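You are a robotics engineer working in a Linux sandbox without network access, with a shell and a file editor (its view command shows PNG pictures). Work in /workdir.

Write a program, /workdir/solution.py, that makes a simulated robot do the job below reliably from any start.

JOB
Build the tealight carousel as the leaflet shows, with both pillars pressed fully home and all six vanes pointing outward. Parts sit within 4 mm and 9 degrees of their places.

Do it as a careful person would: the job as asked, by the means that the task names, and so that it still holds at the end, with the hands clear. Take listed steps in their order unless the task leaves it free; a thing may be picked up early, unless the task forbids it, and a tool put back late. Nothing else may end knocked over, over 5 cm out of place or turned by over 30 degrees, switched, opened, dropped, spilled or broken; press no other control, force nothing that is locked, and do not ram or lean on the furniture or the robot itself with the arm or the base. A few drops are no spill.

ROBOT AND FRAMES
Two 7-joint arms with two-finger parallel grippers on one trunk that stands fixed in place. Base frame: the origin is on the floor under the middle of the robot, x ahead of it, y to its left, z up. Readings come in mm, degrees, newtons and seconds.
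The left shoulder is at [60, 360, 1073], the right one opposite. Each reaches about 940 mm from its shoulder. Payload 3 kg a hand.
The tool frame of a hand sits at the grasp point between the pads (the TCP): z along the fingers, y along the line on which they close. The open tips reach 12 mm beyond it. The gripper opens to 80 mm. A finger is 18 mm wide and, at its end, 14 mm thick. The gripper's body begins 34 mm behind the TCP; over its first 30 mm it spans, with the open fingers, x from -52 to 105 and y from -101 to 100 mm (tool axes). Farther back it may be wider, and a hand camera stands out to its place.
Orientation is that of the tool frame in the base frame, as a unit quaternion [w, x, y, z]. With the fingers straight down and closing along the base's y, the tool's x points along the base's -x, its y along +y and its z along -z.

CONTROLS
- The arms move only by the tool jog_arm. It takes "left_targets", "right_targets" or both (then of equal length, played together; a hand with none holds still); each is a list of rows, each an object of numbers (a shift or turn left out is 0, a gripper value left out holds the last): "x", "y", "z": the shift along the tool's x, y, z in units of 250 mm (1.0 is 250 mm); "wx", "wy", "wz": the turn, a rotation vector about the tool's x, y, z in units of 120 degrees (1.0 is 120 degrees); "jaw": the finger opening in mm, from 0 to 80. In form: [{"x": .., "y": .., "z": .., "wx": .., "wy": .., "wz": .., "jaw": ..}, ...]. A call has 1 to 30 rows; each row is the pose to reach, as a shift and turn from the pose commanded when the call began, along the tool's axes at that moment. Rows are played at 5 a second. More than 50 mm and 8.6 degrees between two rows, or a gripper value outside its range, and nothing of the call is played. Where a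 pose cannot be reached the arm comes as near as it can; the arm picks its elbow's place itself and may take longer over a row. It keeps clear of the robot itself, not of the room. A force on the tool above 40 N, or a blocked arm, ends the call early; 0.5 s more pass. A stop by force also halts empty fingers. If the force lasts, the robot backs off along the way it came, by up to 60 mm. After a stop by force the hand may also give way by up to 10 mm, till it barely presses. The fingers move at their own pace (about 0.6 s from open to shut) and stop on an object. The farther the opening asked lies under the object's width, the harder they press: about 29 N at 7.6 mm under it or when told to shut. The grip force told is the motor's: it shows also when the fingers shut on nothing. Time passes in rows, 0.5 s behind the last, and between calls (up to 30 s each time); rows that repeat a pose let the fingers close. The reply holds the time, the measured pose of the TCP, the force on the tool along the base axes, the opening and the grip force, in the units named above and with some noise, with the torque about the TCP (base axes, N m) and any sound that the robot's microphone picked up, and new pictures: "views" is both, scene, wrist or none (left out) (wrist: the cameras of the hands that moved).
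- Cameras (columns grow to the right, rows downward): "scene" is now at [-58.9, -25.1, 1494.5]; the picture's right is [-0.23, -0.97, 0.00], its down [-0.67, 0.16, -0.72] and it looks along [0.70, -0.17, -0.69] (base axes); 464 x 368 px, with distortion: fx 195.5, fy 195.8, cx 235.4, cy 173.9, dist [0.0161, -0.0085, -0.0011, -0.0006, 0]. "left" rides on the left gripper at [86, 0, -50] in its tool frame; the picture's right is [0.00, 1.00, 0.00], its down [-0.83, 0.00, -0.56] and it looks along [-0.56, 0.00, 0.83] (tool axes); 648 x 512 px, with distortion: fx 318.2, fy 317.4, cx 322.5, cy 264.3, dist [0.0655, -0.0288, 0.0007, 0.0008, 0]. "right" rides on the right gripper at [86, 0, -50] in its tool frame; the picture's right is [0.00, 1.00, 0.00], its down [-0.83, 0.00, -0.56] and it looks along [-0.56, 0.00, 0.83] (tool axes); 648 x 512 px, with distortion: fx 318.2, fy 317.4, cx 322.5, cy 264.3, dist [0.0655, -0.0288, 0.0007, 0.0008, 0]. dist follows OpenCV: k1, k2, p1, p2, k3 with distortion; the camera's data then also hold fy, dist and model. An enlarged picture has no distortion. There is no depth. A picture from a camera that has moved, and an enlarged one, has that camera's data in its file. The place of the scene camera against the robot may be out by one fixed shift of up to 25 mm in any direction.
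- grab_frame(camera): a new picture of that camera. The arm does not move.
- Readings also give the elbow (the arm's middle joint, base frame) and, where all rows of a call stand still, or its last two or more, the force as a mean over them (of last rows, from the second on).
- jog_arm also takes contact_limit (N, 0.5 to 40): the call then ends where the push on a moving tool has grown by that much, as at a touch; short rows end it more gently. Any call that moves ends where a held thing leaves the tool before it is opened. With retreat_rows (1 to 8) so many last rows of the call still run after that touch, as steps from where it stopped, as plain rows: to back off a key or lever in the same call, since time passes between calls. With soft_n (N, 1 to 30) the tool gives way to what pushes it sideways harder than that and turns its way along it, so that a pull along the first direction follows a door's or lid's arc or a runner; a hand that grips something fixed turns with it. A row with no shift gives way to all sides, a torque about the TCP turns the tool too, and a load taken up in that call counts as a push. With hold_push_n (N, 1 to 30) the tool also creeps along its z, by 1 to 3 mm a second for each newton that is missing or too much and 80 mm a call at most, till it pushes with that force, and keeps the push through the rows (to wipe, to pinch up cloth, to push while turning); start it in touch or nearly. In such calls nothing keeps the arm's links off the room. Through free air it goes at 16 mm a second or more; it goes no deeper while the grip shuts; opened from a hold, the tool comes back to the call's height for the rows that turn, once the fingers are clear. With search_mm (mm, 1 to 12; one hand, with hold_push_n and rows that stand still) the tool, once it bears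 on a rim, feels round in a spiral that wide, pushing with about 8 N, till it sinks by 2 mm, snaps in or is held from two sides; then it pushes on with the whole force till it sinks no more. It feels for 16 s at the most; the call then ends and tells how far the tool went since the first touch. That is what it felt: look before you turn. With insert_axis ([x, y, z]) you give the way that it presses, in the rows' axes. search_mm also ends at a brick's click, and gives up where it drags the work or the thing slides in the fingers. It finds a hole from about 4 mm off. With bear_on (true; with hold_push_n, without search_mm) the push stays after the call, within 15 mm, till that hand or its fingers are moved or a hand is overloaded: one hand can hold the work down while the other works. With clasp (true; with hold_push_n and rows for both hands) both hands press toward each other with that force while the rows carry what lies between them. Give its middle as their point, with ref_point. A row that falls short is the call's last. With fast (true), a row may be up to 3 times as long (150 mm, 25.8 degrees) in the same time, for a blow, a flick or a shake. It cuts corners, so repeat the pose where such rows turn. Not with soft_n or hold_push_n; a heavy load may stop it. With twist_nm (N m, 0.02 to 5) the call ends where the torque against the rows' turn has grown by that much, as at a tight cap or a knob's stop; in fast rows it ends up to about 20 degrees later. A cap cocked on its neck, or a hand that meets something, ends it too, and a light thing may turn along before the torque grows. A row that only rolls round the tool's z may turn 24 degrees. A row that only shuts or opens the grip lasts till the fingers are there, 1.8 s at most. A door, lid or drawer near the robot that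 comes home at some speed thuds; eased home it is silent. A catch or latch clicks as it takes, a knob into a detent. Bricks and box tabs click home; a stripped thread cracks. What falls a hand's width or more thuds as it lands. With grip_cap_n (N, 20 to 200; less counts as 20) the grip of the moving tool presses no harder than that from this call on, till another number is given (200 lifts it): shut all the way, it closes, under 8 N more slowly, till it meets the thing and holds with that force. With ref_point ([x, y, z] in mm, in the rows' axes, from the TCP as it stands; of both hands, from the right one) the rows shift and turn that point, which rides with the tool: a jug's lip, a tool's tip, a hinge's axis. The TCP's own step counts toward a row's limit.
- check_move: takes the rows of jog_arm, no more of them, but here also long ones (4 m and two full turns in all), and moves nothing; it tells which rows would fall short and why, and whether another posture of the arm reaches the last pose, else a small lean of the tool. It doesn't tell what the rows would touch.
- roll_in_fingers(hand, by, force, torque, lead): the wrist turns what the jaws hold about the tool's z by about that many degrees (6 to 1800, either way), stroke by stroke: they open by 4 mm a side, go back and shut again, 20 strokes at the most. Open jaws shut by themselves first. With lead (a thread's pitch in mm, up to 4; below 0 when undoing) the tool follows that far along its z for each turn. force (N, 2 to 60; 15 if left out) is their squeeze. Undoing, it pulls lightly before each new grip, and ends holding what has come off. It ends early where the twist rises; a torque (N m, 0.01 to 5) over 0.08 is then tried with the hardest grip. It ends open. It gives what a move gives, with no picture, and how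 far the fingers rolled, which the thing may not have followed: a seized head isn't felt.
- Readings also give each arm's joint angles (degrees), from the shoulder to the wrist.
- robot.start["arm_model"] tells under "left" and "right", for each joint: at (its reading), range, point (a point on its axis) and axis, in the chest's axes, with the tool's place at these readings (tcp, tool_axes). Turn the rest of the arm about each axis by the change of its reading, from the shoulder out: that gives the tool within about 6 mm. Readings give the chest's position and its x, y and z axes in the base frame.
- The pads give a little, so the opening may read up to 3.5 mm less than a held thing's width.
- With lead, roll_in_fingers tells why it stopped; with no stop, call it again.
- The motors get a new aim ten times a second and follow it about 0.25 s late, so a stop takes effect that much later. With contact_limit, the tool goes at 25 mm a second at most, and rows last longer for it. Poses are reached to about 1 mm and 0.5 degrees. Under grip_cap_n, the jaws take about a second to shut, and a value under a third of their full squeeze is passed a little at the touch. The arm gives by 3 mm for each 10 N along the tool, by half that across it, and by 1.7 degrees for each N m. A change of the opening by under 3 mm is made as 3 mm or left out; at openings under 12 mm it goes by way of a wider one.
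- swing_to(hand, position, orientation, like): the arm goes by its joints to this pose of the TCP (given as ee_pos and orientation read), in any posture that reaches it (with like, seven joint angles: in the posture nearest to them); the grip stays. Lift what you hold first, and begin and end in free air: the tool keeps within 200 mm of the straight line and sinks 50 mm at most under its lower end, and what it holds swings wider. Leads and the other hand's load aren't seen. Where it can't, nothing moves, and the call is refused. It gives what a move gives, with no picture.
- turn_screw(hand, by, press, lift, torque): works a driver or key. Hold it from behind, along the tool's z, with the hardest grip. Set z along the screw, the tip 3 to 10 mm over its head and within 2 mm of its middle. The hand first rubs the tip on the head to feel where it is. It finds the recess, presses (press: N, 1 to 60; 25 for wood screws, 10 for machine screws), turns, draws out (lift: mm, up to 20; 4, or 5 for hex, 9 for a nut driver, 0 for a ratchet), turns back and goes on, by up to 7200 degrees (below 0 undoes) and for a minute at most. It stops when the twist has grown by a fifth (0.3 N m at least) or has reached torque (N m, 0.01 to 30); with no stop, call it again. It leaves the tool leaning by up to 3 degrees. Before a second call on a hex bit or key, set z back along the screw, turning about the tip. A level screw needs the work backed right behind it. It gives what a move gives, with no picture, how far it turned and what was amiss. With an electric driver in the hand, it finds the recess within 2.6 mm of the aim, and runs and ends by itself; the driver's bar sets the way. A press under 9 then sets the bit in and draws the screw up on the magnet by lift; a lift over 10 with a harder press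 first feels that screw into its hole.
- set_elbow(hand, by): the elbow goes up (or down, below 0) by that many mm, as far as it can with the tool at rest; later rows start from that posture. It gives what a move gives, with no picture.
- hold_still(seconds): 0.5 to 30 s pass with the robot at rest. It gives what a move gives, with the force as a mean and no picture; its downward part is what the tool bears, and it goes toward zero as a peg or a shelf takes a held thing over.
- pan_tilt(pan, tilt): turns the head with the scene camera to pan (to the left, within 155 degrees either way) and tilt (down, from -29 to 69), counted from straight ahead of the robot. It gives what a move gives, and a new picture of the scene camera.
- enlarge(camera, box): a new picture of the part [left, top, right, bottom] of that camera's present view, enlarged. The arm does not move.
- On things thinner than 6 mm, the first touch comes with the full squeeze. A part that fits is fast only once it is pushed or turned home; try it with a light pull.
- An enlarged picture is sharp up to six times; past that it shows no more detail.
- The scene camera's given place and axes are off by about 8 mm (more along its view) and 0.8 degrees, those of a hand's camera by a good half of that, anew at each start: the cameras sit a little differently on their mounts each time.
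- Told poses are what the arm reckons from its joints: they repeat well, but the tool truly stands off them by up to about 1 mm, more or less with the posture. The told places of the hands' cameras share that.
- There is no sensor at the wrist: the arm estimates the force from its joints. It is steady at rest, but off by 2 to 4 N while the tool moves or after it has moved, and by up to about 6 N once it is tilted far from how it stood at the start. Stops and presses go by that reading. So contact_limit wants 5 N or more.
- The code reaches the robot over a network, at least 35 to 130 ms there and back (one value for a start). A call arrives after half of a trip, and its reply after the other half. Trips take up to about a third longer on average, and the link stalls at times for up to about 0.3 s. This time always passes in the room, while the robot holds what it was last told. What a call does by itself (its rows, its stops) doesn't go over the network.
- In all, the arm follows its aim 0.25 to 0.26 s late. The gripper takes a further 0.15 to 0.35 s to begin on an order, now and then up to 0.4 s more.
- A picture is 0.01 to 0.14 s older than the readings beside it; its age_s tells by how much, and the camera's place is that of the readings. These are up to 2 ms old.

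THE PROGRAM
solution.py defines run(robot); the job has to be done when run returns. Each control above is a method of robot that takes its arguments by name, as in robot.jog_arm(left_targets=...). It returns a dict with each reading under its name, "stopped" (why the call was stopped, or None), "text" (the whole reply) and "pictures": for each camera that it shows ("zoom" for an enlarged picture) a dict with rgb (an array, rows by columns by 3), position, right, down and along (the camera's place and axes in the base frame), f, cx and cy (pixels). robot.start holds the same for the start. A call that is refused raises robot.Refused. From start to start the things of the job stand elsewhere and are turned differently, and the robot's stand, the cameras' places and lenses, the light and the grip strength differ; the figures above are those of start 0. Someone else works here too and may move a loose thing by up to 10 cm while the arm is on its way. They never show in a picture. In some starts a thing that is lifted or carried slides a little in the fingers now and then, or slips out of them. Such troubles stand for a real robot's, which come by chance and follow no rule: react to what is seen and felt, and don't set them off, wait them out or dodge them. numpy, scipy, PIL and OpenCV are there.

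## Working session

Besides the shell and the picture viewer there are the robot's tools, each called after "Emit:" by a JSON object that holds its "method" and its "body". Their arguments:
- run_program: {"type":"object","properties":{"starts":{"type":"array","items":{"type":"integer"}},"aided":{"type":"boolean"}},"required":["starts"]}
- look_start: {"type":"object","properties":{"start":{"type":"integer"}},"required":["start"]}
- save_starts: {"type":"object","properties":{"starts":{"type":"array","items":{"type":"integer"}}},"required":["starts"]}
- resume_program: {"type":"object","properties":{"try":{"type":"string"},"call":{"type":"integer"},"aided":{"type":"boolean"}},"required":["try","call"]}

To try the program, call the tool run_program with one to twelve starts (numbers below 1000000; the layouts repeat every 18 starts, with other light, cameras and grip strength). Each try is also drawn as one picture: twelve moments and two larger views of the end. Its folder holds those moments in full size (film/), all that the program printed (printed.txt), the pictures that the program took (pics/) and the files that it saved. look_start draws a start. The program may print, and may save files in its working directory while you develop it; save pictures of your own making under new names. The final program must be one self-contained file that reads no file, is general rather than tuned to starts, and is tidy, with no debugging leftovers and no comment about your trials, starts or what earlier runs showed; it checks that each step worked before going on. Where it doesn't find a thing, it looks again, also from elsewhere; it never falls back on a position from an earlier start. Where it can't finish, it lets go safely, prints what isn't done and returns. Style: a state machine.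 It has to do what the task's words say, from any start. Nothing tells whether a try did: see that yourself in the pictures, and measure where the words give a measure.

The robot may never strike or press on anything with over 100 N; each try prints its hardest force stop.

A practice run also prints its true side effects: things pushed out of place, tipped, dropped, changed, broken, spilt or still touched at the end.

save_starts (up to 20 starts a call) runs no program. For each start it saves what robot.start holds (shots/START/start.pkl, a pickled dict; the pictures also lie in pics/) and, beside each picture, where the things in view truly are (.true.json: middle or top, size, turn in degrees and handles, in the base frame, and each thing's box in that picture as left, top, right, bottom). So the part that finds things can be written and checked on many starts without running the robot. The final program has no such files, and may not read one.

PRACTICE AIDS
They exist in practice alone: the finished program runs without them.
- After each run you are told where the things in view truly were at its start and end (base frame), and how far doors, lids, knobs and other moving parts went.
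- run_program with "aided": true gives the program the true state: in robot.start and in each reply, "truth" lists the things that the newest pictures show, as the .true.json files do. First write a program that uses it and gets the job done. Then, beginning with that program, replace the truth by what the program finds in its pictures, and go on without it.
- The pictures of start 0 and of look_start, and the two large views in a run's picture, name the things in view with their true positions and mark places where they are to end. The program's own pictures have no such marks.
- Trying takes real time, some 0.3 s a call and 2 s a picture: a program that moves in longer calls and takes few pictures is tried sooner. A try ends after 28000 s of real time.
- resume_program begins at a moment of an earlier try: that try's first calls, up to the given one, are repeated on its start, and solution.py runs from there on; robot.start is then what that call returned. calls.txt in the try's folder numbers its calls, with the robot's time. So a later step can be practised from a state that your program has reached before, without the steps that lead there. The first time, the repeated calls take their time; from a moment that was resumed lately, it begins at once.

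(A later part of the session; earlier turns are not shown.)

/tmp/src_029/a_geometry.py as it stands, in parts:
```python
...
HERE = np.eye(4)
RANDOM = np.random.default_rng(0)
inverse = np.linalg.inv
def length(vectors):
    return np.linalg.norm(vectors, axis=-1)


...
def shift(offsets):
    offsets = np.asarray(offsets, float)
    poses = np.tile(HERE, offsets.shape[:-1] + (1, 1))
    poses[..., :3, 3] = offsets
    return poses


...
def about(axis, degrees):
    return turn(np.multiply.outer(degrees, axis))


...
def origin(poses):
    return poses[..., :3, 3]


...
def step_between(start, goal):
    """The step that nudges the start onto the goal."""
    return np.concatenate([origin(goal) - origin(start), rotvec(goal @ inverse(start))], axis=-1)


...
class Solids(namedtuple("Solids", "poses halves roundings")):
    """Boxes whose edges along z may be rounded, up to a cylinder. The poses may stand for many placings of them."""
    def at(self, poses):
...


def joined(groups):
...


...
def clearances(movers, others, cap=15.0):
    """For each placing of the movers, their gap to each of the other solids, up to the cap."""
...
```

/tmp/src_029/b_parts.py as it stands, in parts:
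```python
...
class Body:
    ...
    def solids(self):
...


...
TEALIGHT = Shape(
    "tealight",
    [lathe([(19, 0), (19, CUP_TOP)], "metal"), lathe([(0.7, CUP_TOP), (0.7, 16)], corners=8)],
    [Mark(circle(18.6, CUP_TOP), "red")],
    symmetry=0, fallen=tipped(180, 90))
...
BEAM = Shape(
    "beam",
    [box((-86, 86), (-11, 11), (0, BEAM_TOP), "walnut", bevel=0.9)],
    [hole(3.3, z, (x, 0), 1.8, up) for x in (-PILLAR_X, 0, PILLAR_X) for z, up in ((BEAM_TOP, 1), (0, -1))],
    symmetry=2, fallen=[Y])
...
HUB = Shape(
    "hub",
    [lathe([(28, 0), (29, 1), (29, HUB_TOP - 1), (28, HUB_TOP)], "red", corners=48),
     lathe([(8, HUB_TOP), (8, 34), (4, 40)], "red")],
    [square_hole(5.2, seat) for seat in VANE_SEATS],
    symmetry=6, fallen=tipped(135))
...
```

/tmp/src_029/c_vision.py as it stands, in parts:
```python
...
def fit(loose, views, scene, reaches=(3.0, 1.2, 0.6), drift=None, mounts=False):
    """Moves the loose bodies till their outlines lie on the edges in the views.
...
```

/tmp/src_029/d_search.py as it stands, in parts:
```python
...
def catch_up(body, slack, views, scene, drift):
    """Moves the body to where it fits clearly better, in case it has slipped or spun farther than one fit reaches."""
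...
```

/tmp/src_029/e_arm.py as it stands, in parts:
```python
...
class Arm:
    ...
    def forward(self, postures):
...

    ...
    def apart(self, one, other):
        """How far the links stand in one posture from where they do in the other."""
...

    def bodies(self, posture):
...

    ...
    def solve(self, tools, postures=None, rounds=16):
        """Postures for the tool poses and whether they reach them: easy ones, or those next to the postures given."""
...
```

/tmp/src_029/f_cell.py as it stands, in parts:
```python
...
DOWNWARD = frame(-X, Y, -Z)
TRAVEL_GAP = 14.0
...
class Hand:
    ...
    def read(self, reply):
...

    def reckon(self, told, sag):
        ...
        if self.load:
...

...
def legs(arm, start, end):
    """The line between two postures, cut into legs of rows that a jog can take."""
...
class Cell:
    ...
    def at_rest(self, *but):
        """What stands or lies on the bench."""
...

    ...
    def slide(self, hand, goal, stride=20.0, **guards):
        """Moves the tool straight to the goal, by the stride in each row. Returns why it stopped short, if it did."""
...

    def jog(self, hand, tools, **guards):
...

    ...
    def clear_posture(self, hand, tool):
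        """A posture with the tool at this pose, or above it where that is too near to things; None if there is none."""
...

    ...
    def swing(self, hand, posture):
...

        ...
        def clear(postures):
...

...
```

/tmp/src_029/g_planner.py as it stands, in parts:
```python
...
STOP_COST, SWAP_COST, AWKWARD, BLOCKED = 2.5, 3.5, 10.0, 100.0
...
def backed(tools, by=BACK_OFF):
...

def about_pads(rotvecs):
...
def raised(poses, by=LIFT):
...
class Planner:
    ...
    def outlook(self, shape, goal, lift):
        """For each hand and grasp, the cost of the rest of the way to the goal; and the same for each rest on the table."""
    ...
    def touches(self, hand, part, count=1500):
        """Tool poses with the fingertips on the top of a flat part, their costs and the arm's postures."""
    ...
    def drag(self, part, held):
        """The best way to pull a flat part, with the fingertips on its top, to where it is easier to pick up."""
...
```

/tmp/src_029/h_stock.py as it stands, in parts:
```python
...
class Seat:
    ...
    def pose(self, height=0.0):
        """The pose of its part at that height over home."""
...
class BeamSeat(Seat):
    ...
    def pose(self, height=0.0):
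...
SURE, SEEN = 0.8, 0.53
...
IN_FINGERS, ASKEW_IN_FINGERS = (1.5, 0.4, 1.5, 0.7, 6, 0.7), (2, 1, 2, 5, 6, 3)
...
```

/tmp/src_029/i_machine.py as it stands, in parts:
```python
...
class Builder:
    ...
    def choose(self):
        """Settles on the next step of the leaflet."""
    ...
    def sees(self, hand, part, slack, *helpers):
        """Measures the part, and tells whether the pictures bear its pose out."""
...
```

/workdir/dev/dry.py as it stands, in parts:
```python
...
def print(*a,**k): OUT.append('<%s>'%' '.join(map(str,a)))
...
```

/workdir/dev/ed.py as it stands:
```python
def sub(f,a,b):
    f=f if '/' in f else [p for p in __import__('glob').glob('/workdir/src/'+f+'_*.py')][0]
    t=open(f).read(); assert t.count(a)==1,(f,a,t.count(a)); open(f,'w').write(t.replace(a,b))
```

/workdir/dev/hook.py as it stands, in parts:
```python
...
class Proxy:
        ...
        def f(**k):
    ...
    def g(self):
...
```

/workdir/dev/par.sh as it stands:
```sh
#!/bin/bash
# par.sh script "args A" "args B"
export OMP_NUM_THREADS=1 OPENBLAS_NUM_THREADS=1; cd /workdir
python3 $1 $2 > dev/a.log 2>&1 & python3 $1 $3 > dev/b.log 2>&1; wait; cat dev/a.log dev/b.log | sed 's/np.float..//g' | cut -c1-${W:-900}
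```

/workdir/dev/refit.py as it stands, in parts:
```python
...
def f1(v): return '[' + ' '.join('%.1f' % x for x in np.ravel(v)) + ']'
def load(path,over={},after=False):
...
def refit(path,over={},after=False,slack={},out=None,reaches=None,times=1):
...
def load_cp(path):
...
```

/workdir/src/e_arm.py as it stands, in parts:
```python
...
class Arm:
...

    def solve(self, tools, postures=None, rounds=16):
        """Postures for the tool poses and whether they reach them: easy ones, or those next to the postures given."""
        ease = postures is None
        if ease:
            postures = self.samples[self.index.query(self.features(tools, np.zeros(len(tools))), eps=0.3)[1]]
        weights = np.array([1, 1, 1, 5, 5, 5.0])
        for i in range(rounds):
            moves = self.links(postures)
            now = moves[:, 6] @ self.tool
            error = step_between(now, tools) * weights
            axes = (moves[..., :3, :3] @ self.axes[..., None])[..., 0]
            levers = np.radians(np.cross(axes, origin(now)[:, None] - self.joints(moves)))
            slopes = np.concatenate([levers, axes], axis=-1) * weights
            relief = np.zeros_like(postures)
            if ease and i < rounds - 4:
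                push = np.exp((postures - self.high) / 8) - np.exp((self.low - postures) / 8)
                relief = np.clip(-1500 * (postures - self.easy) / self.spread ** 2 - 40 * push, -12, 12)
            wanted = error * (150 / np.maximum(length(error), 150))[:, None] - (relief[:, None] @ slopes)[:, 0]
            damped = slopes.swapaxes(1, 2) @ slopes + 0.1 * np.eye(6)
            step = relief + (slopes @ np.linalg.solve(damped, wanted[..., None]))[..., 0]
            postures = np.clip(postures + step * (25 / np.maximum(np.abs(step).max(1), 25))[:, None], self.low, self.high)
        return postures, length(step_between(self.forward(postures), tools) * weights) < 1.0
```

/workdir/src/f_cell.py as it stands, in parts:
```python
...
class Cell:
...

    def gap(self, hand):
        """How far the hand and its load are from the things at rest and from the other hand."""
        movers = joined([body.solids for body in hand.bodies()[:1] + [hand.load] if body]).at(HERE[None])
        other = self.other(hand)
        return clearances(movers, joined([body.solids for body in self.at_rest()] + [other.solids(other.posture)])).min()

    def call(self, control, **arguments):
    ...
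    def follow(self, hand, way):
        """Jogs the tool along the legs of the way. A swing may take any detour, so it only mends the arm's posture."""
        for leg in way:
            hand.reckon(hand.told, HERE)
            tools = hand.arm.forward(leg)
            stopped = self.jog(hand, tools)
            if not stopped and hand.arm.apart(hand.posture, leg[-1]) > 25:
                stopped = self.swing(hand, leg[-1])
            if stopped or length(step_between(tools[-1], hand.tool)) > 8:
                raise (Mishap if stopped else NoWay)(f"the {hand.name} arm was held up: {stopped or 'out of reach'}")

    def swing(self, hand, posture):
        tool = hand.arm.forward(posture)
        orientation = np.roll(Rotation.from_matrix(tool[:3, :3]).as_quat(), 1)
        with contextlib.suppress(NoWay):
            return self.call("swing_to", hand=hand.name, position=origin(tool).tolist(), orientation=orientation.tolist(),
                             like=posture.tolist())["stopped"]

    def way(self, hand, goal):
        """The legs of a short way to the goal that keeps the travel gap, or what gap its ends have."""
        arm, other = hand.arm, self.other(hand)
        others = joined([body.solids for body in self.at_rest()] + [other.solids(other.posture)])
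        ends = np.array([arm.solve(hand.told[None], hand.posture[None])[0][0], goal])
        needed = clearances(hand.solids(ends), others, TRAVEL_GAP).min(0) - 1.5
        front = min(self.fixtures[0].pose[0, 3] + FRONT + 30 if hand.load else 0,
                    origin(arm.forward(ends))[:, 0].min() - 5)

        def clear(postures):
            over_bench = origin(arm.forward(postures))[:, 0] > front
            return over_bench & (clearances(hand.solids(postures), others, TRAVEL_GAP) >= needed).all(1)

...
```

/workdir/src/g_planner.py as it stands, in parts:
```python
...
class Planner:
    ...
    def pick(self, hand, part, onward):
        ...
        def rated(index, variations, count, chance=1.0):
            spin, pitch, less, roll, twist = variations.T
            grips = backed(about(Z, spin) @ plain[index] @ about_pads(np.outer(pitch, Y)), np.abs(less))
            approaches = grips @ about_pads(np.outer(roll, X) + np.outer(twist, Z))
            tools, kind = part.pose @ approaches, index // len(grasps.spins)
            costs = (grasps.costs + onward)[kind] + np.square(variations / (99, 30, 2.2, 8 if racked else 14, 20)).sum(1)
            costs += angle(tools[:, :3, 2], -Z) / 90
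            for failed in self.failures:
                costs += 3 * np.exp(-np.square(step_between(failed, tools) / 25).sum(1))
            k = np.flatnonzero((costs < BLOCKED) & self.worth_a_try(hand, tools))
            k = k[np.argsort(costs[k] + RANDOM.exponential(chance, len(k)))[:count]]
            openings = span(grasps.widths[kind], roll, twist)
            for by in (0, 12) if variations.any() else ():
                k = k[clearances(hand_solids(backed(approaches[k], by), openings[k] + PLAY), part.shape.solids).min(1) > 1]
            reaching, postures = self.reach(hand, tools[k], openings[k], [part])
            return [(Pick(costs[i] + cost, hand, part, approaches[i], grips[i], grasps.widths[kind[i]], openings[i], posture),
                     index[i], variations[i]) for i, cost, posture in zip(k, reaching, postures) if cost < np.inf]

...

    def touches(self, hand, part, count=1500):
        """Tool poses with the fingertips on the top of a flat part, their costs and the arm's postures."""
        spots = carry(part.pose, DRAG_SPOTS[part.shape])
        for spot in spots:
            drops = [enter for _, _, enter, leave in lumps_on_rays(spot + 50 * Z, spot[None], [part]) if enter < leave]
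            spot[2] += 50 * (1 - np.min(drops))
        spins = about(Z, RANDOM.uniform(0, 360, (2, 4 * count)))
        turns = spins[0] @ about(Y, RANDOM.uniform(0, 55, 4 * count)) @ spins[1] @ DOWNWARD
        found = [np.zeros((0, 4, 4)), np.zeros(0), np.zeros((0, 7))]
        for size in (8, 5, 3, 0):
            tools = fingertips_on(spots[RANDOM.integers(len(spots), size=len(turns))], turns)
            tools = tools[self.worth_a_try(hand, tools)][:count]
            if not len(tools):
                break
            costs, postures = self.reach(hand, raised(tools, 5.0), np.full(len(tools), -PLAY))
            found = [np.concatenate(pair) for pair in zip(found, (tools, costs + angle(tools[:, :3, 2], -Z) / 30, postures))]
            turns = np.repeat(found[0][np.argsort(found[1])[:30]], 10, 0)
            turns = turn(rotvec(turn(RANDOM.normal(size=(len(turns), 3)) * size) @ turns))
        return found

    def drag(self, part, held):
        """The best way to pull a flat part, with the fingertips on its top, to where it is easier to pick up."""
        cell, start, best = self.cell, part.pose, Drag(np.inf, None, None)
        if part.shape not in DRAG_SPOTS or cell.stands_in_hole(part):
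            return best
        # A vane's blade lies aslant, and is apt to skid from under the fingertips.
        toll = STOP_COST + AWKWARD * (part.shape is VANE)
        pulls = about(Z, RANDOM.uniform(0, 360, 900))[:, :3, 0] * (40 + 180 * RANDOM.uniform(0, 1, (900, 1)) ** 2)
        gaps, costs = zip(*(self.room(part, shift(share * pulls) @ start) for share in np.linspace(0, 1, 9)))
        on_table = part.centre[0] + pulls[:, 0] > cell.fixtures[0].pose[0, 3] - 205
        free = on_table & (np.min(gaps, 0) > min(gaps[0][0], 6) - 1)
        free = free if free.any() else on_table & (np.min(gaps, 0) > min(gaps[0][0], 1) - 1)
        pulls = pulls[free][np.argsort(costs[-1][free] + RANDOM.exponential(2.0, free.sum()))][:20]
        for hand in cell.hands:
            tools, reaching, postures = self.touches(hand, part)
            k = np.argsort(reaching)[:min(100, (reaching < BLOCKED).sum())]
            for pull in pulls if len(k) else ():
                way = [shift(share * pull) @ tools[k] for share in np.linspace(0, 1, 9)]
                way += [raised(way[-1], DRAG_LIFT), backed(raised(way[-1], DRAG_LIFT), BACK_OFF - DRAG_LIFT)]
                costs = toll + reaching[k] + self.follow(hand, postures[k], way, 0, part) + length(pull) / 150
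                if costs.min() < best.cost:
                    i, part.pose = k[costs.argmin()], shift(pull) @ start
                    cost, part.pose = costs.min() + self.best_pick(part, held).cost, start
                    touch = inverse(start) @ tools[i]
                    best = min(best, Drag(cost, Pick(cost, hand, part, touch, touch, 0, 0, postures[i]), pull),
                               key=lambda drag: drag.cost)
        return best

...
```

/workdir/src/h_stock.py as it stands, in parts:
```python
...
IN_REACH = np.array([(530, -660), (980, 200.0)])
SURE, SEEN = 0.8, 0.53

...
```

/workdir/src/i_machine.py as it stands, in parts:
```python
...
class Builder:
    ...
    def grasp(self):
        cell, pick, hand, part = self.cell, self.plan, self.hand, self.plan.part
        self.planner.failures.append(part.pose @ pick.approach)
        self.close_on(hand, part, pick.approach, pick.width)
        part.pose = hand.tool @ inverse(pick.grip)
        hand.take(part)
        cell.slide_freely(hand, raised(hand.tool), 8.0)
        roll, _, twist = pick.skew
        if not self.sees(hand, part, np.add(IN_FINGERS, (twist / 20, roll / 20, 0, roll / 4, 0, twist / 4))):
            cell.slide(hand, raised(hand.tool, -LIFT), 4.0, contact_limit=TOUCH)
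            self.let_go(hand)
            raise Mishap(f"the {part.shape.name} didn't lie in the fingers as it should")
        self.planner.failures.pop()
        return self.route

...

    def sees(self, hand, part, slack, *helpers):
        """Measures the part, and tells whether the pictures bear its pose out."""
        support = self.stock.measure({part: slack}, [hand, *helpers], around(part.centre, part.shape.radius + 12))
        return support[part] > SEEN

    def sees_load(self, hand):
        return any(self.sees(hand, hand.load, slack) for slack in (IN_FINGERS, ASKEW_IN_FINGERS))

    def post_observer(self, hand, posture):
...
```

```bash
cd /workdir && cat > dev/t72.py <<'E'
exec(open('/workdir/dev/refit.py').read())
b=load_cp(sys.argv[1]); c=b.cell; P=b.planner
for h,q in zip(c.hands,[(610,440),(610,-440)]):
    h.posture=c.clear_posture(h,shift((540,q[1],1060))@DOWNWARD); h.reckon(h.arm.forward(h.posture),HERE)
b.choose(); held=b.outlook[0]
part=max((p for p in c.parts if p.shape is b.seat.shape and not p.seat),key=lambda p:p.pose[0,3]); print(f1(origin(part.pose)))
h=c.right
for _ in range(3):
    tools,costs,q=P.touches(h,part,6000); i=costs.argmin(); print('%.1f'%costs[i],f1(origin(tools[i])),f1(10*tools[i][:3,2]),f1(q[i]))
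    for way in (raised(tools[i],5.0),backed(raised(tools[i],5.0),18),backed(raised(tools[i],5.0),55),raised(tools[i],45.0)):
        qq=h.arm.solve(way[None],q[i][None])[0]
        print('    ',[(x.shape.name,f1(g[g<4]),np.flatnonzero(g<4)) for x in c.at_rest() for g in [clearances(h.solids(qq,0),x.solids,12.)[0]] if g.min()<4])
E
python3 dev/t72.py runs/029_start19/cp189.pkl; grep -h "APPROACH.*\(tealight\|beam\|finial\|hub\)" runs/02[569]*/log.txt | awk -F'skew' '{split($2,a," "); gsub(/\[/,"",a[1]); if (a[1]+0>4||a[1]+0<-4) print}' | cut -c1-150; grep -c DRAG runs/02[569]*/log.txt | grep -v ":0"
```

```text
[911.3 -86.3 739.7]
3.9 [905.4 -89.1 768.6] [6.0 5.2 -6.1] [14.8 85.9 10.5 36.5 51.5 16.5 86.8]
     [('base', '[3.8]', array([0])), ('tealight', '[2.9]', array([0]))]
     [('base', '[4.0]', array([0]))]
     []
     []
4.3 [905.5 -96.0 767.7] [5.8 4.7 -6.7] [15.8 84.5 5.7 38.4 46.2 17.9 105.8]
     [('base', '[2.0]', array([0])), ('pillar', '[2.4]', array([3])), ('tealight', '[3.4]', array([0]))]
     []
     []
     []
4.0 [905.1 -87.3 769.4] [5.8 5.1 -6.4] [14.2 85.7 11.4 37.0 44.3 17.1 83.0]
     [('base', '[3.3]', array([0])), ('tealight', '[2.5]', array([0]))]
     []
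     []
     []
 31   42s APPROACH right tealight cost 3.3 at [746.6 41.2 761.1] tilt 7 w 38.0 skew [-7.9 -0.0 0.0] part tilt 1
251  410s APPROACH left tealight cost 7.5 at [846.1 81.2 760.7] tilt 13 w 38.0 skew [12.2 0.0 -0.0] part tilt 2
571  912s APPROACH right finial cost 1.1 at [810.1 -380.0 755.6] tilt 6 w 18.0 skew [-4.2 0.0 0.0] part tilt 5
 32   45s APPROACH right tealight cost 3.6 at [864.3 -28.3 759.4] tilt 46 w 38.0 skew [-5.0 -0.0 -0.0] part tilt 1
 31   46s APPROACH right tealight cost 6.4 at [891.3 -104.2 762.7] tilt 35 w 38.0 skew [-11.5 -0.0 -0.0] part tilt 2
 31   42s APPROACH left tealight cost 5.9 at [855.7 134.2 760.2] tilt 14 w 38.0 skew [9.0 0.0 -0.0] part tilt 1
 31   45s APPROACH left tealight cost 5.1 at [817.9 62.9 759.5] tilt 16 w 38.0 skew [6.0 -0.0 0.0] part tilt 2
runs/025_start11/log.txt:7
runs/025_start16/log.txt:2
runs/025_start4/log.txt:1
runs/026_start11/log.txt:1
runs/026_start9/log.txt:1
```

```bash
cd /workdir && sed -n '/^def catch_up/,/^def [a-z]/p' src/c_vision.py src/d_search.py | head -40; cat > dev/t73.py <<'E'
exec(open('/workdir/dev/refit.py').read())
import re
def multi(path,slack=ASKEW_IN_FINGERS,skews=[(0,0,0)]+[(r,0,0) for r in (-12,12,-24,24)]+[(0,p,0) for p in (-15,15,-30,30)],out=None):
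    loose,views,scene,d=load(path); (part,sl),=loose.items(); g0=part.grip; tool=part.pose@g0; res=[]
    for k in skews:
        part.grip=g0@about_pads(np.array(k,float)); part.pose=tool@inverse(part.grip); s=sl if not any(k) else slack
        catch_up(part,s,views,scene,d['drift']); sup=fit({part:s},views,scene,d['reaches'],d['drift'])[0][part]
        res.append((sup,k,part.pose))
    return part,tool,g0,res
for p in sys.argv[1:]:
    part,tool,g0,res=multi(p); print(p,part.shape.name)
    for sup,k,pose in res: print('  %.2f'%sup,k,f1(step_between(HERE,inverse(g0)@inverse(pose)@tool)))
E
python3 dev/t73.py runs/029_start24/m029.pkl runs/027_start6/m034.pkl; for r in runs/02[69]*; do grep -B1 "INSERT\|PUT_DOWN\|HAND_OVER" $r/log.txt | grep " m[0-9]" | grep -v "|" ; done | awk '{print $4,$5}' | sort | awk '{a[$1]=a[$1]" "$2; n[$1]++} END{for(k in a) print k,n[k],substr(a[k],1,75)}'
```

```text
def catch_up(body, slack, views, scene, drift):
    """Moves the body to where it fits clearly better, in case it has slipped or spun farther than one fit reaches."""
    start, pivot, finds = body.pose, body.pivot, []
    steps = RANDOM.uniform(-1, 1, (48, 6)) * np.linspace(1.5, 8, 48)[:, None] * slack * (np.array(slack) >= 1)
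    if body.grip is not None:
        steps = np.vstack([np.outer(np.arange(6, 31, 6), (-pivot[2, 0], 0, -pivot[2, 2], 0, 0, 0)), steps])
    if body.seat and body.shape in SPINNERS:
        most = 180 if body.markers else 180 / body.shape.symmetry
        steps = np.outer(sorted(np.arange(6 - most, most, 12), key=abs), (0, 0, 0, 0, 0, 1))
    for count, step in enumerate(np.vstack([np.zeros(6), steps])):
        body.move_to(pivot @ nudged(HERE, step) @ inverse(pivot) @ start)
        support = fit({body: np.multiply(slack, 2)}, views, scene, (4.0, 1.5, 0.8), drift)[0][body]
        if body.markers:
            markers = {Body(marker.shape, marker.pose): (1, 1, 1, 2, 2, 2) for marker in body.markers}
            others = [other for other in scene if other not in body.markers] + list(markers)
            support = (support + np.mean(list(fit(markers, views, others, (4.0, 1.5), drift)[0].values()))) / 2
        finds.append((support - 0.05 * (count > 0), body.pose if count else start))
        if max(find[0] for find in finds) > (0.55 if body.shape is BASE else 0.78):
            break
    body.move_to(max(finds, key=lambda find: find[0])[1])


def camera_error(bodies, views, scene, offsets):
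runs/029_start24/m029.pkl tree
  0.45 (0, 0, 0) [-0.4 -0.1 -0.3 9.3 -2.2 0.0]
  0.80 (-12, 0, 0) [-1.8 2.6 -0.2 14.6 0.8 4.3]
  0.80 (12, 0, 0) [-1.2 2.9 -0.5 15.7 -0.1 0.9]
  0.40 (-24, 0, 0) [-1.7 -1.2 1.0 7.7 -3.2 -8.1]
  0.79 (24, 0, 0) [-0.7 3.2 -0.6 16.6 -0.8 -1.0]
  0.79 (0, -15, 0) [-0.5 3.3 -0.8 16.7 -0.9 -1.7]
  0.82 (0, 15, 0) [-1.8 3.6 0.6 18.8 -0.6 -9.9]
  0.81 (0, -30, 0) [-1.4 3.2 -0.1 16.9 -0.4 -3.1]
  0.65 (0, 30, 0) [-8.2 0.8 1.2 11.5 12.3 -5.9]
runs/027_start6/m034.pkl tree
  0.76 (0, 0, 0) [-0.8 2.0 -0.5 10.7 -0.1 0.0]
  0.78 (-12, 0, 0) [-2.6 1.5 0.4 9.5 2.1 2.8]
  0.77 (12, 0, 0) [-0.8 2.0 -0.5 10.7 -0.0 0.0]
  0.62 (-24, 0, 0) [-12.7 -3.4 0.1 -1.7 25.8 -2.8]
  0.53 (24, 0, 0) [-0.4 3.4 0.6 14.9 -3.1 -0.9]
  0.78 (0, -15, 0) [-2.1 1.8 0.2 10.2 1.5 0.8]
  0.78 (0, 15, 0) [-3.3 1.1 0.8 8.7 3.0 4.9]
  0.78 (0, -30, 0) [-1.7 1.9 -0.0 10.7 0.9 -0.6]
  0.77 (0, 30, 0) [-16.9 2.4 -0.5 8.5 38.0 -17.4]
vane 194  0.69 0.81 0.83 0.84 0.84 0.84 0.84 0.85 0.85 0.86 0.86 0.86 0.86 0.87 0.87
fini 34  0.77 0.78 0.78 0.81 0.82 0.85 0.85 0.86 0.87 0.87 0.88 0.93 0.93 0.93 0.93
beam 17  0.85 0.86 0.87 0.87 0.87 0.88 0.88 0.88 0.88 0.89 0.89 0.89 0.89 0.89 0.90
pill 34  0.79 0.80 0.81 0.81 0.81 0.82 0.83 0.83 0.83 0.83 0.84 0.84 0.84 0.84 0.85
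turn 21  0.89 0.90 0.91 0.91 0.92 0.92 0.93 0.93 0.93 0.93 0.94 0.95 0.95 0.95 0.95
hub 17  0.90 0.90 0.90 0.90 0.91 0.91 0.91 0.92 0.92 0.92 0.92 0.92 0.93 0.93 0.94
tree 43  0.62 0.73 0.75 0.76 0.78 0.80 0.80 0.81 0.81 0.81 0.81 0.82 0.82 0.82 0.82
teal 88  0.76 0.76 0.77 0.77 0.77 0.78 0.78 0.78 0.78 0.79 0.79 0.79 0.79 0.79 0.80
```

```bash
cd /workdir && cat > /tmp/e3.py <<'E'
exec(open('/workdir/dev/ed.py').read())
# A
sub('g','''            spin, pitch, less, roll, twist = variations.T
            grips = backed(about(Z, spin) @ plain[index] @ about_pads(np.outer(pitch, Y)), np.abs(less))
            approaches = grips @ about_pads(np.outer(roll, X) + np.outer(twist, Z))
            tools, kind = part.pose @ approaches, index // len(grasps.spins)
''','''            (spin, pitch, less, roll, twist), kind = variations.T, index // len(grasps.spins)
            # A roll lifts one of the pads, which must still get hold of a wide, low part.
            deeper = grasps.widths[kind] / 2 * np.abs(np.sin(np.radians(roll))) * (part.shape in (TEALIGHT, BEAM, HUB))
            grips = backed(about(Z, spin) @ plain[index] @ about_pads(np.outer(pitch, Y)), np.abs(less) - deeper)
            approaches = grips @ about_pads(np.outer(roll, X) + np.outer(twist, Z))
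            tools = part.pose @ approaches
''')
sub('g','def touches(self, hand, part, count=1500):','def touches(self, hand, part, count=6000):')
# B
sub('h','SURE, SEEN = 0.8, 0.53','SURE, WELL_SEEN, SEEN = 0.8, 0.68, 0.53')
sub('i','if not self.sees(hand, part, np.add(IN_FINGERS, (twist / 20, roll / 20, 0, roll / 4, 0, twist / 4))):','if not self.sees_load(hand, np.add(IN_FINGERS, (twist / 20, roll / 20, 0, roll / 4, 0, twist / 4))):')
sub('i','''    def sees(self, hand, part, slack, *helpers):''','''    def sees(self, hand, part, slack, *helpers, least=SEEN):''')
sub('i','''        return support[part] > SEEN

    def sees_load(self, hand):
        return any(self.sees(hand, hand.load, slack) for slack in (IN_FINGERS, ASKEW_IN_FINGERS))
''','''        return support[part] > least

    def sees_load(self, hand, slack=IN_FINGERS):
        return self.sees(hand, hand.load, slack, least=WELL_SEEN) or self.sees(hand, hand.load, ASKEW_IN_FINGERS)
''')
# C
sub('e','''    def solve(self, tools,''','''    def trace(self, tools, posture):
        """The postures through which the arm goes by itself, from this one on, as it is jogged through the tool poses."""
        postures = [posture[None]]
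        for tool in tools:
            postures.append(self.solve(tool[None], postures[-1], 4)[0])
        return np.concatenate(postures[1:])

    def solve(self, tools,''')
sub('f','''        """Jogs the tool along the legs of the way. A swing may take any detour, so it only mends the arm's posture."""
        for leg in way:
            hand.reckon(hand.told, HERE)
            tools = hand.arm.forward(leg)
            stopped = self.jog(hand, tools)
            if not stopped and hand.arm.apart(hand.posture, leg[-1]) > 25:
                stopped = self.swing(hand, leg[-1])
            if stopped or length(step_between(tools[-1], hand.tool)) > 8:
                raise (Mishap if stopped else NoWay)(f"the {hand.name} arm was held up: {stopped or 'out of reach'}")
''','''        """Jogs the tool along the legs of the way.

        The elbow strays meanwhile, so a leg is cut short where that would bring it near to things. A swing may take any
        detour, so it serves only to bring the elbow back.
        """
        arm, others = hand.arm, self.obstacles(hand)
        while way:
            hand.reckon(hand.told, HERE)
            leg, tools = way[0], np.concatenate([hand.tool[None], arm.forward(way[0])])
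            gaps, left = (clearances(arm.solids(rows), others, 80.0) for rows in (leg, arm.trace(tools[1:], hand.posture)))
            count = max(np.append((left < np.minimum(gaps, TRAVEL_GAP + 6) - 6).any(1), True).argmax(), 1)
            stopped = self.jog(hand, tools[1:count + 1])
            if stopped:
                self.slide(hand, tools[max(length(step_between(tools, hand.tool)).argmin() - 2, 0)])
            elif arm.apart(hand.posture, leg[count - 1]) > (8 if gaps[count - 1:].min() < 70 else 25):
                stopped = self.swing(hand, leg[count - 1])
            if stopped or length(step_between(tools[count], hand.tool)) > 8:
                raise (Mishap if stopped else NoWay)(f"the {hand.name} arm was held up: {stopped or 'out of reach'}")
            way = [leg[count:]] * (count < len(leg)) + way[1:]
''')
sub('f','''        arm, other = hand.arm, self.other(hand)
        others = joined([body.solids for body in self.at_rest()] + [other.solids(other.posture)])
        ends =''','''        arm, others = hand.arm, self.obstacles(hand)
        ends =''')
sub('f','''        """How far the hand and its load are from the things at rest and from the other hand."""
        movers = joined([body.solids for body in hand.bodies()[:1] + [hand.load] if body]).at(HERE[None])
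        other = self.other(hand)
        return clearances(movers, joined([body.solids for body in self.at_rest()] + [other.solids(other.posture)])).min()
''','''        """How far the hand and its load are from its obstacles."""
        movers = joined([body.solids for body in hand.bodies()[:1] + [hand.load] if body]).at(HERE[None])
        return clearances(movers, self.obstacles(hand)).min()
''')
sub('f','''    def gap(self, hand):''','''    def obstacles(self, hand):
        """The solids of the things at rest and of the other arm."""
        other = self.other(hand)
        return joined([body.solids for body in self.at_rest()] + [other.solids(other.posture)])

    def gap(self, hand):''')
E
python3 /tmp/e3.py; cat > dev/t74.py <<'E'
exec(open('/workdir/dev/refit.py').read())
def recs(f):
    with open(f,'rb') as h:
        while 1:
            try: yield pickle.load(h)
            except EOFError: return
for run in sys.argv[1:]:
    cps=sorted(glob.glob(f'runs/{run}/cp*'),key=lambda f:int(f.split('cp')[1][:-4])); n=near=sw0=sw1=0; worst=[]
    b=load_cp(cps[0]); c=b.cell
    for r in recs(f'runs/{run}/legs.pkl'):
        h=getattr(c,r['hand']); n+=1
        o=joined([x.solids for x in c.at_rest()])
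        g=clearances(h.arm.solids(np.array([r['like'],r['b']])),o,80.).min(1)
        sw0+=r['d']>25; sw1+=r['d']>(8 if g[0]<70 else 25); worst.append((round(g[1]),round(g[0]),r['call']))
    print(run,n,'swings before',sw0,'after',sw1,sorted(worst)[:6])
E
python3 dev/t74.py 029_start31 029_start30 029_start25 029_start23 029_start21 026_start11 026_start9 | sed 's/np.float64//g'; W=300 dev/par.sh dev/t70.py runs/029_start19/cp189.pkl runs/029_start19/cp031.pkl
```

```text
029_start31 236 swings before 43 after 49 [(-10, 24, 637), (7, 8, 574), (13, 13, 642), (13, 29, 675), (16, 17, 916), (45, 46, 33)]
029_start30 229 swings before 34 after 40 [(8, 15, 656), (48, 52, 99), (51, 72, 872), (52, 50, 619), (53, 64, 209), (59, 60, 757)]
029_start25 266 swings before 36 after 40 [(21, 37, 615), (42, 48, 700), (50, 49, 656), (50, 51, 388), (58, 54, 709), (61, 59, 198)]
029_start23 237 swings before 38 after 42 [(11, 15, 542), (27, 32, 592), (37, 36, 575), (37, 71, 810), (45, 48, 812), (51, 38, 68)]
029_start21 213 swings before 21 after 25 [(-4, 80, 168), (39, 38, 498), (46, 45, 175), (48, 80, 748), (50, 56, 125), (51, 57, 371)]
026_start11 276 swings before 58 after 65 [(12, 12, 653), (17, 17, 208), (23, 23, 609), (44, 46, 247), (51, 55, 896), (52, 65, 1003)]
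026_start9 210 swings before 38 after 41 [(27, 27, 569), (37, 35, 642), (49, 49, 613), (61, 60, 35), (61, 80, 796), (67, 67, 226)]
[911.3 -86.3 739.7]
pick inf None
left 0 0 0
right 916 38 1
  4.2 [904.1 -88.2 767.3] z [5.6 5.0 -6.6] [15.8 85.6 6.4 36.2 47.0 19.9 107.0]
drag inf None
pick inf None
left 0 0 0
right 918 51 1
  3.8 [905.9 -95.9 768.5] z [5.9 4.8 -6.5] [15.0 84.6 8.5 38.6 47.4 16.3 94.5]
drag inf None
[894.5 -99.2 740.1]
pick 110.5 ('right', '[891.2 -104.0 761.3]', '[3.7 0.0 0.0]', '[-4.4 -4.3 21.1]')
left 0 0 0
right 2668 705 237
  2.4 [889.7 -102.3 770.1] z [4.2 4.2 -8.0] [14.2 77.9 4.8 46.4 30.4 26.7 91.0]
drag 7.746496784094429 [-63.4  -8.3   0. ]
pick 110.6 ('right', '[891.8 -102.9 760.2]', '[8.7 0.0 0.0]', '[-3.1 -3.8 20.0]')
left 0 0 0
right 2721 762 263
  2.4 [888.4 -100.3 770.4] z [4.2 4.1 -8.1] [14.3 77.7 4.9 46.7 28.6 27.0 79.5]
drag inf None
```

```bash
cd /workdir && cat > dev/t75.py <<'E'
exec(open('/workdir/dev/refit.py').read())
b=load_cp(sys.argv[1]); c=b.cell; P=b.planner
for h,q in zip(c.hands,[(610,440),(610,-440)]):
    h.posture=c.clear_posture(h,shift((540,q[1],1060))@DOWNWARD); h.reckon(h.arm.forward(h.posture),HERE)
b.choose(); held=b.outlook[0]
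part=max((p for p in c.parts if p.shape is b.seat.shape and not p.seat),key=lambda p:p.pose[0,3]); print(f1(origin(part.pose)))
_f=Planner.follow; L=[]
def follow(s,hand,q,way,o,part):
    r=_f(s,hand,q,way,o,part); L.append('%s:%d/%d'%((origin(way[8][0])-origin(way[0][0]))[:2].round(),np.isfinite(r).sum(),len(r))); return r
Planner.follow=follow
for _ in range(3):
    L.clear(); d=P.drag(part,held); print('drag',d.cost,d.pull,' '.join(L))
E
W=700 dev/par.sh dev/t75.py runs/029_start19/cp189.pkl runs/029_start19/cp031.pkl
```

```text
[911.3 -86.3 739.7]
drag inf None [-136.  -17.]:0/5 [-118.   -9.]:0/5 [-196.  -54.]:0/5 [-108.   -5.]:0/5 [-130.  -15.]:0/5 [-122.   11.]:0/5 [-92.   3.]:0/5 [-152.  -22.]:0/5 [-119.   15.]:0/5 [-89. -30.]:0/5 [-97. -21.]:0/5 [-125.  -14.]:0/5 [-150.  -41.]:0/5 [-100.   -8.]:0/5 [-110.  -30.]:0/5 [-112.  -20.]:0/5 [-134.  -15.]:0/5 [-154.  -35.]:0/5 [-161.    6.]:0/5 [-86. -21.]:0/5
drag inf None [-161.  -41.]:0/7 [-156.  -37.]:0/7 [-141.  -23.]:0/7 [-106.  -21.]:0/7 [-151.  -11.]:0/7 [-87.   2.]:0/7 [-137.  -29.]:0/7 [-119.  -29.]:0/7 [-142.   18.]:0/7 [-82.   7.]:0/7 [-82.  15.]:0/7 [-90.  17.]:0/7 [-58. -14.]:0/7 [-76. -24.]:0/7 [-73. -13.]:0/7 [-72.  12.]:0/7 [-65. -22.]:0/7 [-77. -23.]:0/7 [-70.  10.]:0/7 [-159.   14.]:0/7
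drag inf None [-182.  -51.]:0/5 [-122.  -27.]:0/5 [-117.  -25.]:0/5 [-153.  -18.]:0/5 [-144.  -22.]:0/5 [-136.   11.]:0/5 [-96. -12.]:0/5 [-100.   -3.]:0/5 [-103.   11.]:0/5 [-149.  -21.]:0/5 [-91.  -7.]:0/5 [-105.    0.]:0/5 [-89.   3.]:0/5 [-92. -17.]:0/5 [-113.   10.]:0/5 [-152.  -25.]:0/5 [-81. -30.]:0/5 [-104.  -12.]:0/5 [-99. -12.]:0/5 [-103.   -6.]:0/5
[894.5 -99.2 740.1]
drag 8.139670400626528 [-45.6  -6.8   0. ] [-136.  -17.]:0/100 [-123.  -13.]:0/100 [-134.  -15.]:0/100 [-118.   -9.]:0/100 [-125.  -14.]:0/100 [-122.   11.]:0/100 [-79.   1.]:0/100 [-108.    4.]:0/100 [-92.   3.]:0/100 [-67.  12.]:0/100 [-58.   2.]:0/100 [-92. -11.]:0/100 [-53.  -8.]:22/100 [-117.  -21.]:0/100 [-120.    9.]:0/100 [-100.   -8.]:0/100 [-38. -12.]:76/100 [-46.  -7.]:56/100 [-47.  -0.]:29/100 [-39.   9.]:60/100
drag 8.00035005804619 [-55.7 -13.7   0. ] [-124.  -25.]:0/100 [-117.    7.]:0/100 [-103.   -4.]:0/100 [-109.    7.]:0/100 [-116.   -3.]:0/100 [-88.  -9.]:0/100 [-69.  17.]:1/100 [-63.  -3.]:0/100 [-117.  -15.]:0/100 [-63. -15.]:1/100 [-120.   32.]:0/100 [-56. -14.]:6/100 [-146.   24.]:0/100 [-75.  27.]:2/100 [-49.   7.]:3/100 [-47.   8.]:8/100 [-112.    2.]:0/100 [-113.   17.]:0/100 [-74.  31.]:5/100 [-134.  -24.]:0/100
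drag 8.166472203944318 [-49.5  -2.5   0. ] [-116.  -17.]:0/100 [-100.    8.]:0/100 [-109.    5.]:0/100 [-108.   -5.]:0/100 [-132.  -14.]:0/100 [-94.  21.]:0/100 [-77.   3.]:0/100 [-115.  -11.]:0/100 [-122.  -16.]:0/100 [-120.   30.]:0/100 [-81.  -5.]:0/100 [-114.    8.]:0/100 [-66.   2.]:1/100 [-118.   12.]:0/100 [-91.  21.]:1/100 [-49.  -2.]:16/100 [-123.    5.]:0/100 [-61.  11.]:7/100 [-84.   6.]:0/100 [-52.  -1.]:4/100
```

```bash
cd /workdir && python3 - <<'E'
exec(open('/workdir/dev/ed.py').read())
sub('g','(40 + 180 * RANDOM.uniform(0, 1, (900, 1)) ** 2)','(25 + 195 * RANDOM.uniform(0, 1, (900, 1)) ** 2)')
sub('g','RANDOM.exponential(2.0, free.sum()))][:20]','RANDOM.exponential(8.0, free.sum()))][:40]')
E
sed -i "s/' '.join(L))/' '.join(x for x in L if ':0' not in x),'%.0fs'%time.process_time())/; 1a import time" dev/t75.py; W=500 dev/par.sh dev/t75.py runs/029_start19/cp189.pkl runs/029_start19/cp031.pkl; grep -B3 DRAG runs/026_start11/log.txt runs/026_start9/log.txt | cut -c1-170; ls runs/026_start11/cp* runs/026_start9/cp* | tr '\n' ' '
```

```text
[911.3 -86.3 739.7]
drag inf None  4s
drag inf None  7s
drag inf None  10s
[894.5 -99.2 740.1]
drag 7.757216727455509 [-44.5 -17.9   0. ] [-45. -18.]:60/100 [-25.   9.]:89/100 [-23. -21.]:51/100 [-31. -16.]:71/100 [-24. -10.]:83/100 [-39.  -6.]:77/100 [-22. -18.]:58/100 [-26.  22.]:57/100 [-48.  24.]:2/100 [ -5. -26.]:35/100 [ -8. -24.]:40/100 [-24. -13.]:78/100 [-14.  23.]:58/100 [-10. -26.]:38/100 [-14. -27.]:36/100 [-25.   6.]:89/100 [-26.  -1.]:89/100 [-24.  -8.]:86/100 [-11.  22.]:58/100 [-2. 26.]:19/100 [ 2. 27.]:7/100 [-5. 25.]:30/100 [-26.   1.]:90/100 [-30.  20.]:56/100 [-29.   4
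drag 8.131185133734032 [-38.4 -22.8   0. ] [-57.  21.]:1/100 [-32.   1.]:89/100 [-31.  -4.]:91/100 [-27.  -3.]:92/100 [-29.  17.]:72/100 [-24.   7.]:89/100 [-17. -25.]:41/100 [-23.  10.]:86/100 [-18. -21.]:46/100 [-29.   4.]:89/100 [ -6. -30.]:28/100 [-21. -22.]:46/100 [-16. -24.]:41/100 [ -3. -27.]:30/100 [-10. -24.]:41/100 [-23.  10.]:86/100 [-21. -15.]:72/100 [ -7. -27.]:34/100 [-24.   8.]:89/100 [-36.  -5.]:88/100 [-12. -24.]:41/100 [-18. -18.]:57/100 [-14.  21.]:61/100 [-26.  -5.]:92/100 [ 
drag 7.910836108893616 [-41.8 -13.8   0. ] [-51.  14.]:6/100 [-42. -14.]:57/100 [-26.   4.]:78/100 [-39.  -4.]:58/100 [-34. -11.]:74/100 [-29.  10.]:69/100 [-22. -13.]:70/100 [-28. -14.]:67/100 [-20. -20.]:54/100 [-41. -13.]:64/100 [-50.  28.]:2/100 [-54.  19.]:3/100 [-54.  -9.]:7/100 [-41. -24.]:37/100 [-10. -40.]:14/100 [-22.  13.]:68/100 [-37.  -3.]:62/100 [-42.  15.]:18/100 [-24. -21.]:53/100 [  5. -43.]:5/100 [ -9. -24.]:41/100 [-12. -26.]:32/100 [ 10. -25.]:16/100 [ 12. -38.]:3/100 [-16.  
runs/026_start11/log.txt-199  321s    LEG right 9 apart 34 [-0.8 34.9 8.8 72.1 -5.5 73.7 -36.5] [7.4 34.2 1.6 72.5 -0.9 73.3 -102.1] off [-12.4 1.8 18.0 -1.0 -10.7 1.3 5.
runs/026_start11/log.txt-202  324s    confirm: gone [] moved []
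runs/026_start11/log.txt-202  324s    parts 20 seated 4 top 739.9 [794.7 -25.3 739.9]
runs/026_start11/log.txt:202  324s DRAG left tealight cost 9.6 at [877.2 75.2 769.1] pull [-135.0 11.6 0.0]
--
runs/026_start9/log.txt-555  825s    sag right tool [-1.3 0.5 0.9 -0.2 -0.3 -0.1] there [-1.1 0.2 0.9]
runs/026_start9/log.txt-556  825s    m083 turn 0.90 [0.0 0.2 0.0 0.1 0.0 0.3] drift 
runs/026_start9/log.txt-563  839s    m084 turn 0.92 [-0.1 0.3 0.1 0.1 -0.0 0.7] drift 
runs/026_start9/log.txt:563  839s DRAG left hub cost 7.9 at [875.9 49.8 771.1] pull [-125.9 -28.5 0.0]
runs/026_start11/cp032.pkl runs/026_start11/cp063.pkl runs/026_start11/cp098.pkl runs/026_start11/cp1000.pkl runs/026_start11/cp1040.pkl runs/026_start11/cp1073.pkl runs/026_start11/cp132.pkl runs/026_start11/cp167.pkl runs/026_start11/cp202.pkl runs/026_start11/cp245.pkl runs/026_start11/cp262.pkl runs/026_start11/cp299.pkl runs/026_start11/cp331.pkl runs/026_start11/cp369.pkl runs/026_start11/cp383.pkl runs/026_start11/cp425.pkl runs/026_start11/cp457.pkl runs/026_start11/cp468.pkl runs/026_start11/cp501.pkl runs/026_start11/cp512.pkl runs/026_start11/cp552.pkl runs/026_start11/cp593.pkl runs/026_start11/cp623.pkl runs/026_start11/cp635.pkl runs/026_start11/cp675.pkl runs/026_start11/cp719.pkl runs/026_start11/cp763.pkl runs/026_start11/cp827.pkl runs/026_start11/cp894.pkl runs/026_start11/cp937.pkl runs/026_start11/cp968.pkl runs/026_start9/cp031.pkl runs/026_start9/cp073.pkl runs/026_start9/cp111.pkl runs/026_start9/cp147.pkl runs/026_start9/cp180.pkl runs/026_start9/cp220.pkl runs/026_start9/cp255.pkl runs/026_start9/cp270.pkl runs/026_start9/cp303.pkl runs/026_start9/cp337.pkl runs/026_start9/cp350.pkl runs/026_start9/cp381.pkl runs/026_start9/cp394.pkl runs/026_start9/cp412.pkl runs/026_start9/cp482.pkl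 runs/026_start9/cp519.pkl runs/026_start9/cp551.pkl runs/026_start9/cp563.pkl runs/026_start9/cp609.pkl runs/026_start9/cp640.pkl runs/026_start9/cp703.pkl runs/026_start9/cp743.pkl runs/026_start9/cp792.pkl runs/026_start9/cp828.pkl runs/026_start9/cp857.pkl runs/026_start9/cp888.pkl runs/026_start9/cp921.pkl 
```

```bash
cd /workdir && W=400 dev/par.sh dev/t75.py runs/029_start19/cp078.pkl runs/026_start11/cp132.pkl; python3 dev/t75.py runs/026_start9/cp563.pkl | cut -c1-60
```

```text
[911.3 -86.3 739.7]
drag inf None  4s
drag inf None  6s
drag inf None  9s
[880.6 81.3 740.4]
drag 11.595023502931184 [-56.4   7.6   0. ] [-48.   9.]:10/79 [-39.   7.]:14/79 [-25.   4.]:21/79 [-27.   8.]:12/79 [-24.  12.]:4/79 [-54.   9.]:10/79 [-56.   8.]:14/79 17s
drag 11.024934931827366 [-74.8  12.9   0. ] [-75.  13.]:9/100 [-102.    5.]:1/100 [-39.   2.]:10/100 [-30.   4.]:28/100 31s
drag 9.269611015472783 [-145.     3.1    0. ] [-145.    3.]:1/89 [-36.  -1.]:1/89 43s
[881.8 67.0 739.8]
drag 8.010898395890653 [-149.4  -34.1    0. ] [-149.  -34.]:
drag 8.197488108092003 [-121.8  -31.3    0. ] [-182.   10.]:
drag 7.931209056617207 [-124.1  -26.8    0. ] [-171.   -8.]:
```

```bash
cd /workdir && cat > dev/t76.py <<'E'
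exec(open('/workdir/dev/refit.py').read())
b=load_cp(sys.argv[1]); c=b.cell; P=b.planner
for h,q in zip(c.hands,[(610,440),(610,-440)]):
    h.posture=c.clear_posture(h,shift((540,q[1],1060))@DOWNWARD); h.reckon(h.arm.forward(h.posture),HERE)
b.choose(); held=b.outlook[0]
part=max((p for p in c.parts if p.shape is b.seat.shape and not p.seat),key=lambda p:p.pose[0,3]); print(f1(origin(part.pose)))
h=c.right; tools,r,q=P.touches(h,part); k=np.flatnonzero(r<BLOCKED); print(len(k),f1(r[k]))
for L in (0,8,16,25):
    print(L,[int(np.isfinite(P.follow(h,q[k],[shift(s*L*about(Z,a)[:3,0])@tools[k] for s in np.linspace(0,1,5)],0,part)).sum()) for a in (150.,180.,210.,240.,270.)])
for i in k[:5]:
  for d in (0,25):
    qq,ok=h.arm.solve((shift(-d*X)@tools[i])[None],q[i][None])
    print(d,ok,[(x.shape.name,f1(g[g<2]),np.flatnonzero(g<2),clearances(x.solids.at(HERE[None]),Solids(h.solids(qq,0).poses[0],*h.solids(qq,0)[1:]),12.)[0].argmin()) for x in c.at_rest(part) for g in [clearances(h.solids(qq,0),x.solids,12.)[0]] if g.min()<2])
E
python3 dev/t76.py runs/029_start19/cp078.pkl | sed 's/np.int64//g'
```

```text
[911.3 -86.3 739.7]
5 [4.5 5.4 4.5 4.0 4.9]
0 [1, 1, 1, 1, 1]
8 [1, 1, 0, 0, 0]
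16 [1, 0, 0, 0, 0]
25 [0, 0, 0, 0, 0]
0 [False] [('racks', '[-4.0]', array([0]), (6)), ('bench', '[1.4]', array([0]), (7)), ('base', '[-9.3]', array([0]), (7))]
25 [ True] [('racks', '[0.8]', array([0]), (6)), ('base', '[-9.1]', array([0]), (7))]
0 [ True] [('base', '[-2.1 -2.0]', array([0, 2]), (6)), ('tree', '[-2.6]', array([2]), (16))]
25 [ True] [('base', '[-11.3 -13.6]', array([0, 2]), (6))]
0 [ True] [('base', '[0.5 0.2]', array([0, 2]), (6)), ('tree', '[-1.8]', array([2]), (16))]
25 [ True] [('base', '[-10.3 -12.8]', array([0, 2]), (6))]
0 [ True] [('base', '[1.1]', array([0]), (7))]
25 [ True] [('base', '[-5.0 -6.3]', array([0, 2]), (6))]
0 [False] [('base', '[-5.9]', array([0]), (7))]
25 [ True] [('base', '[-6.7 -7.0]', array([0, 2]), (6))]
```

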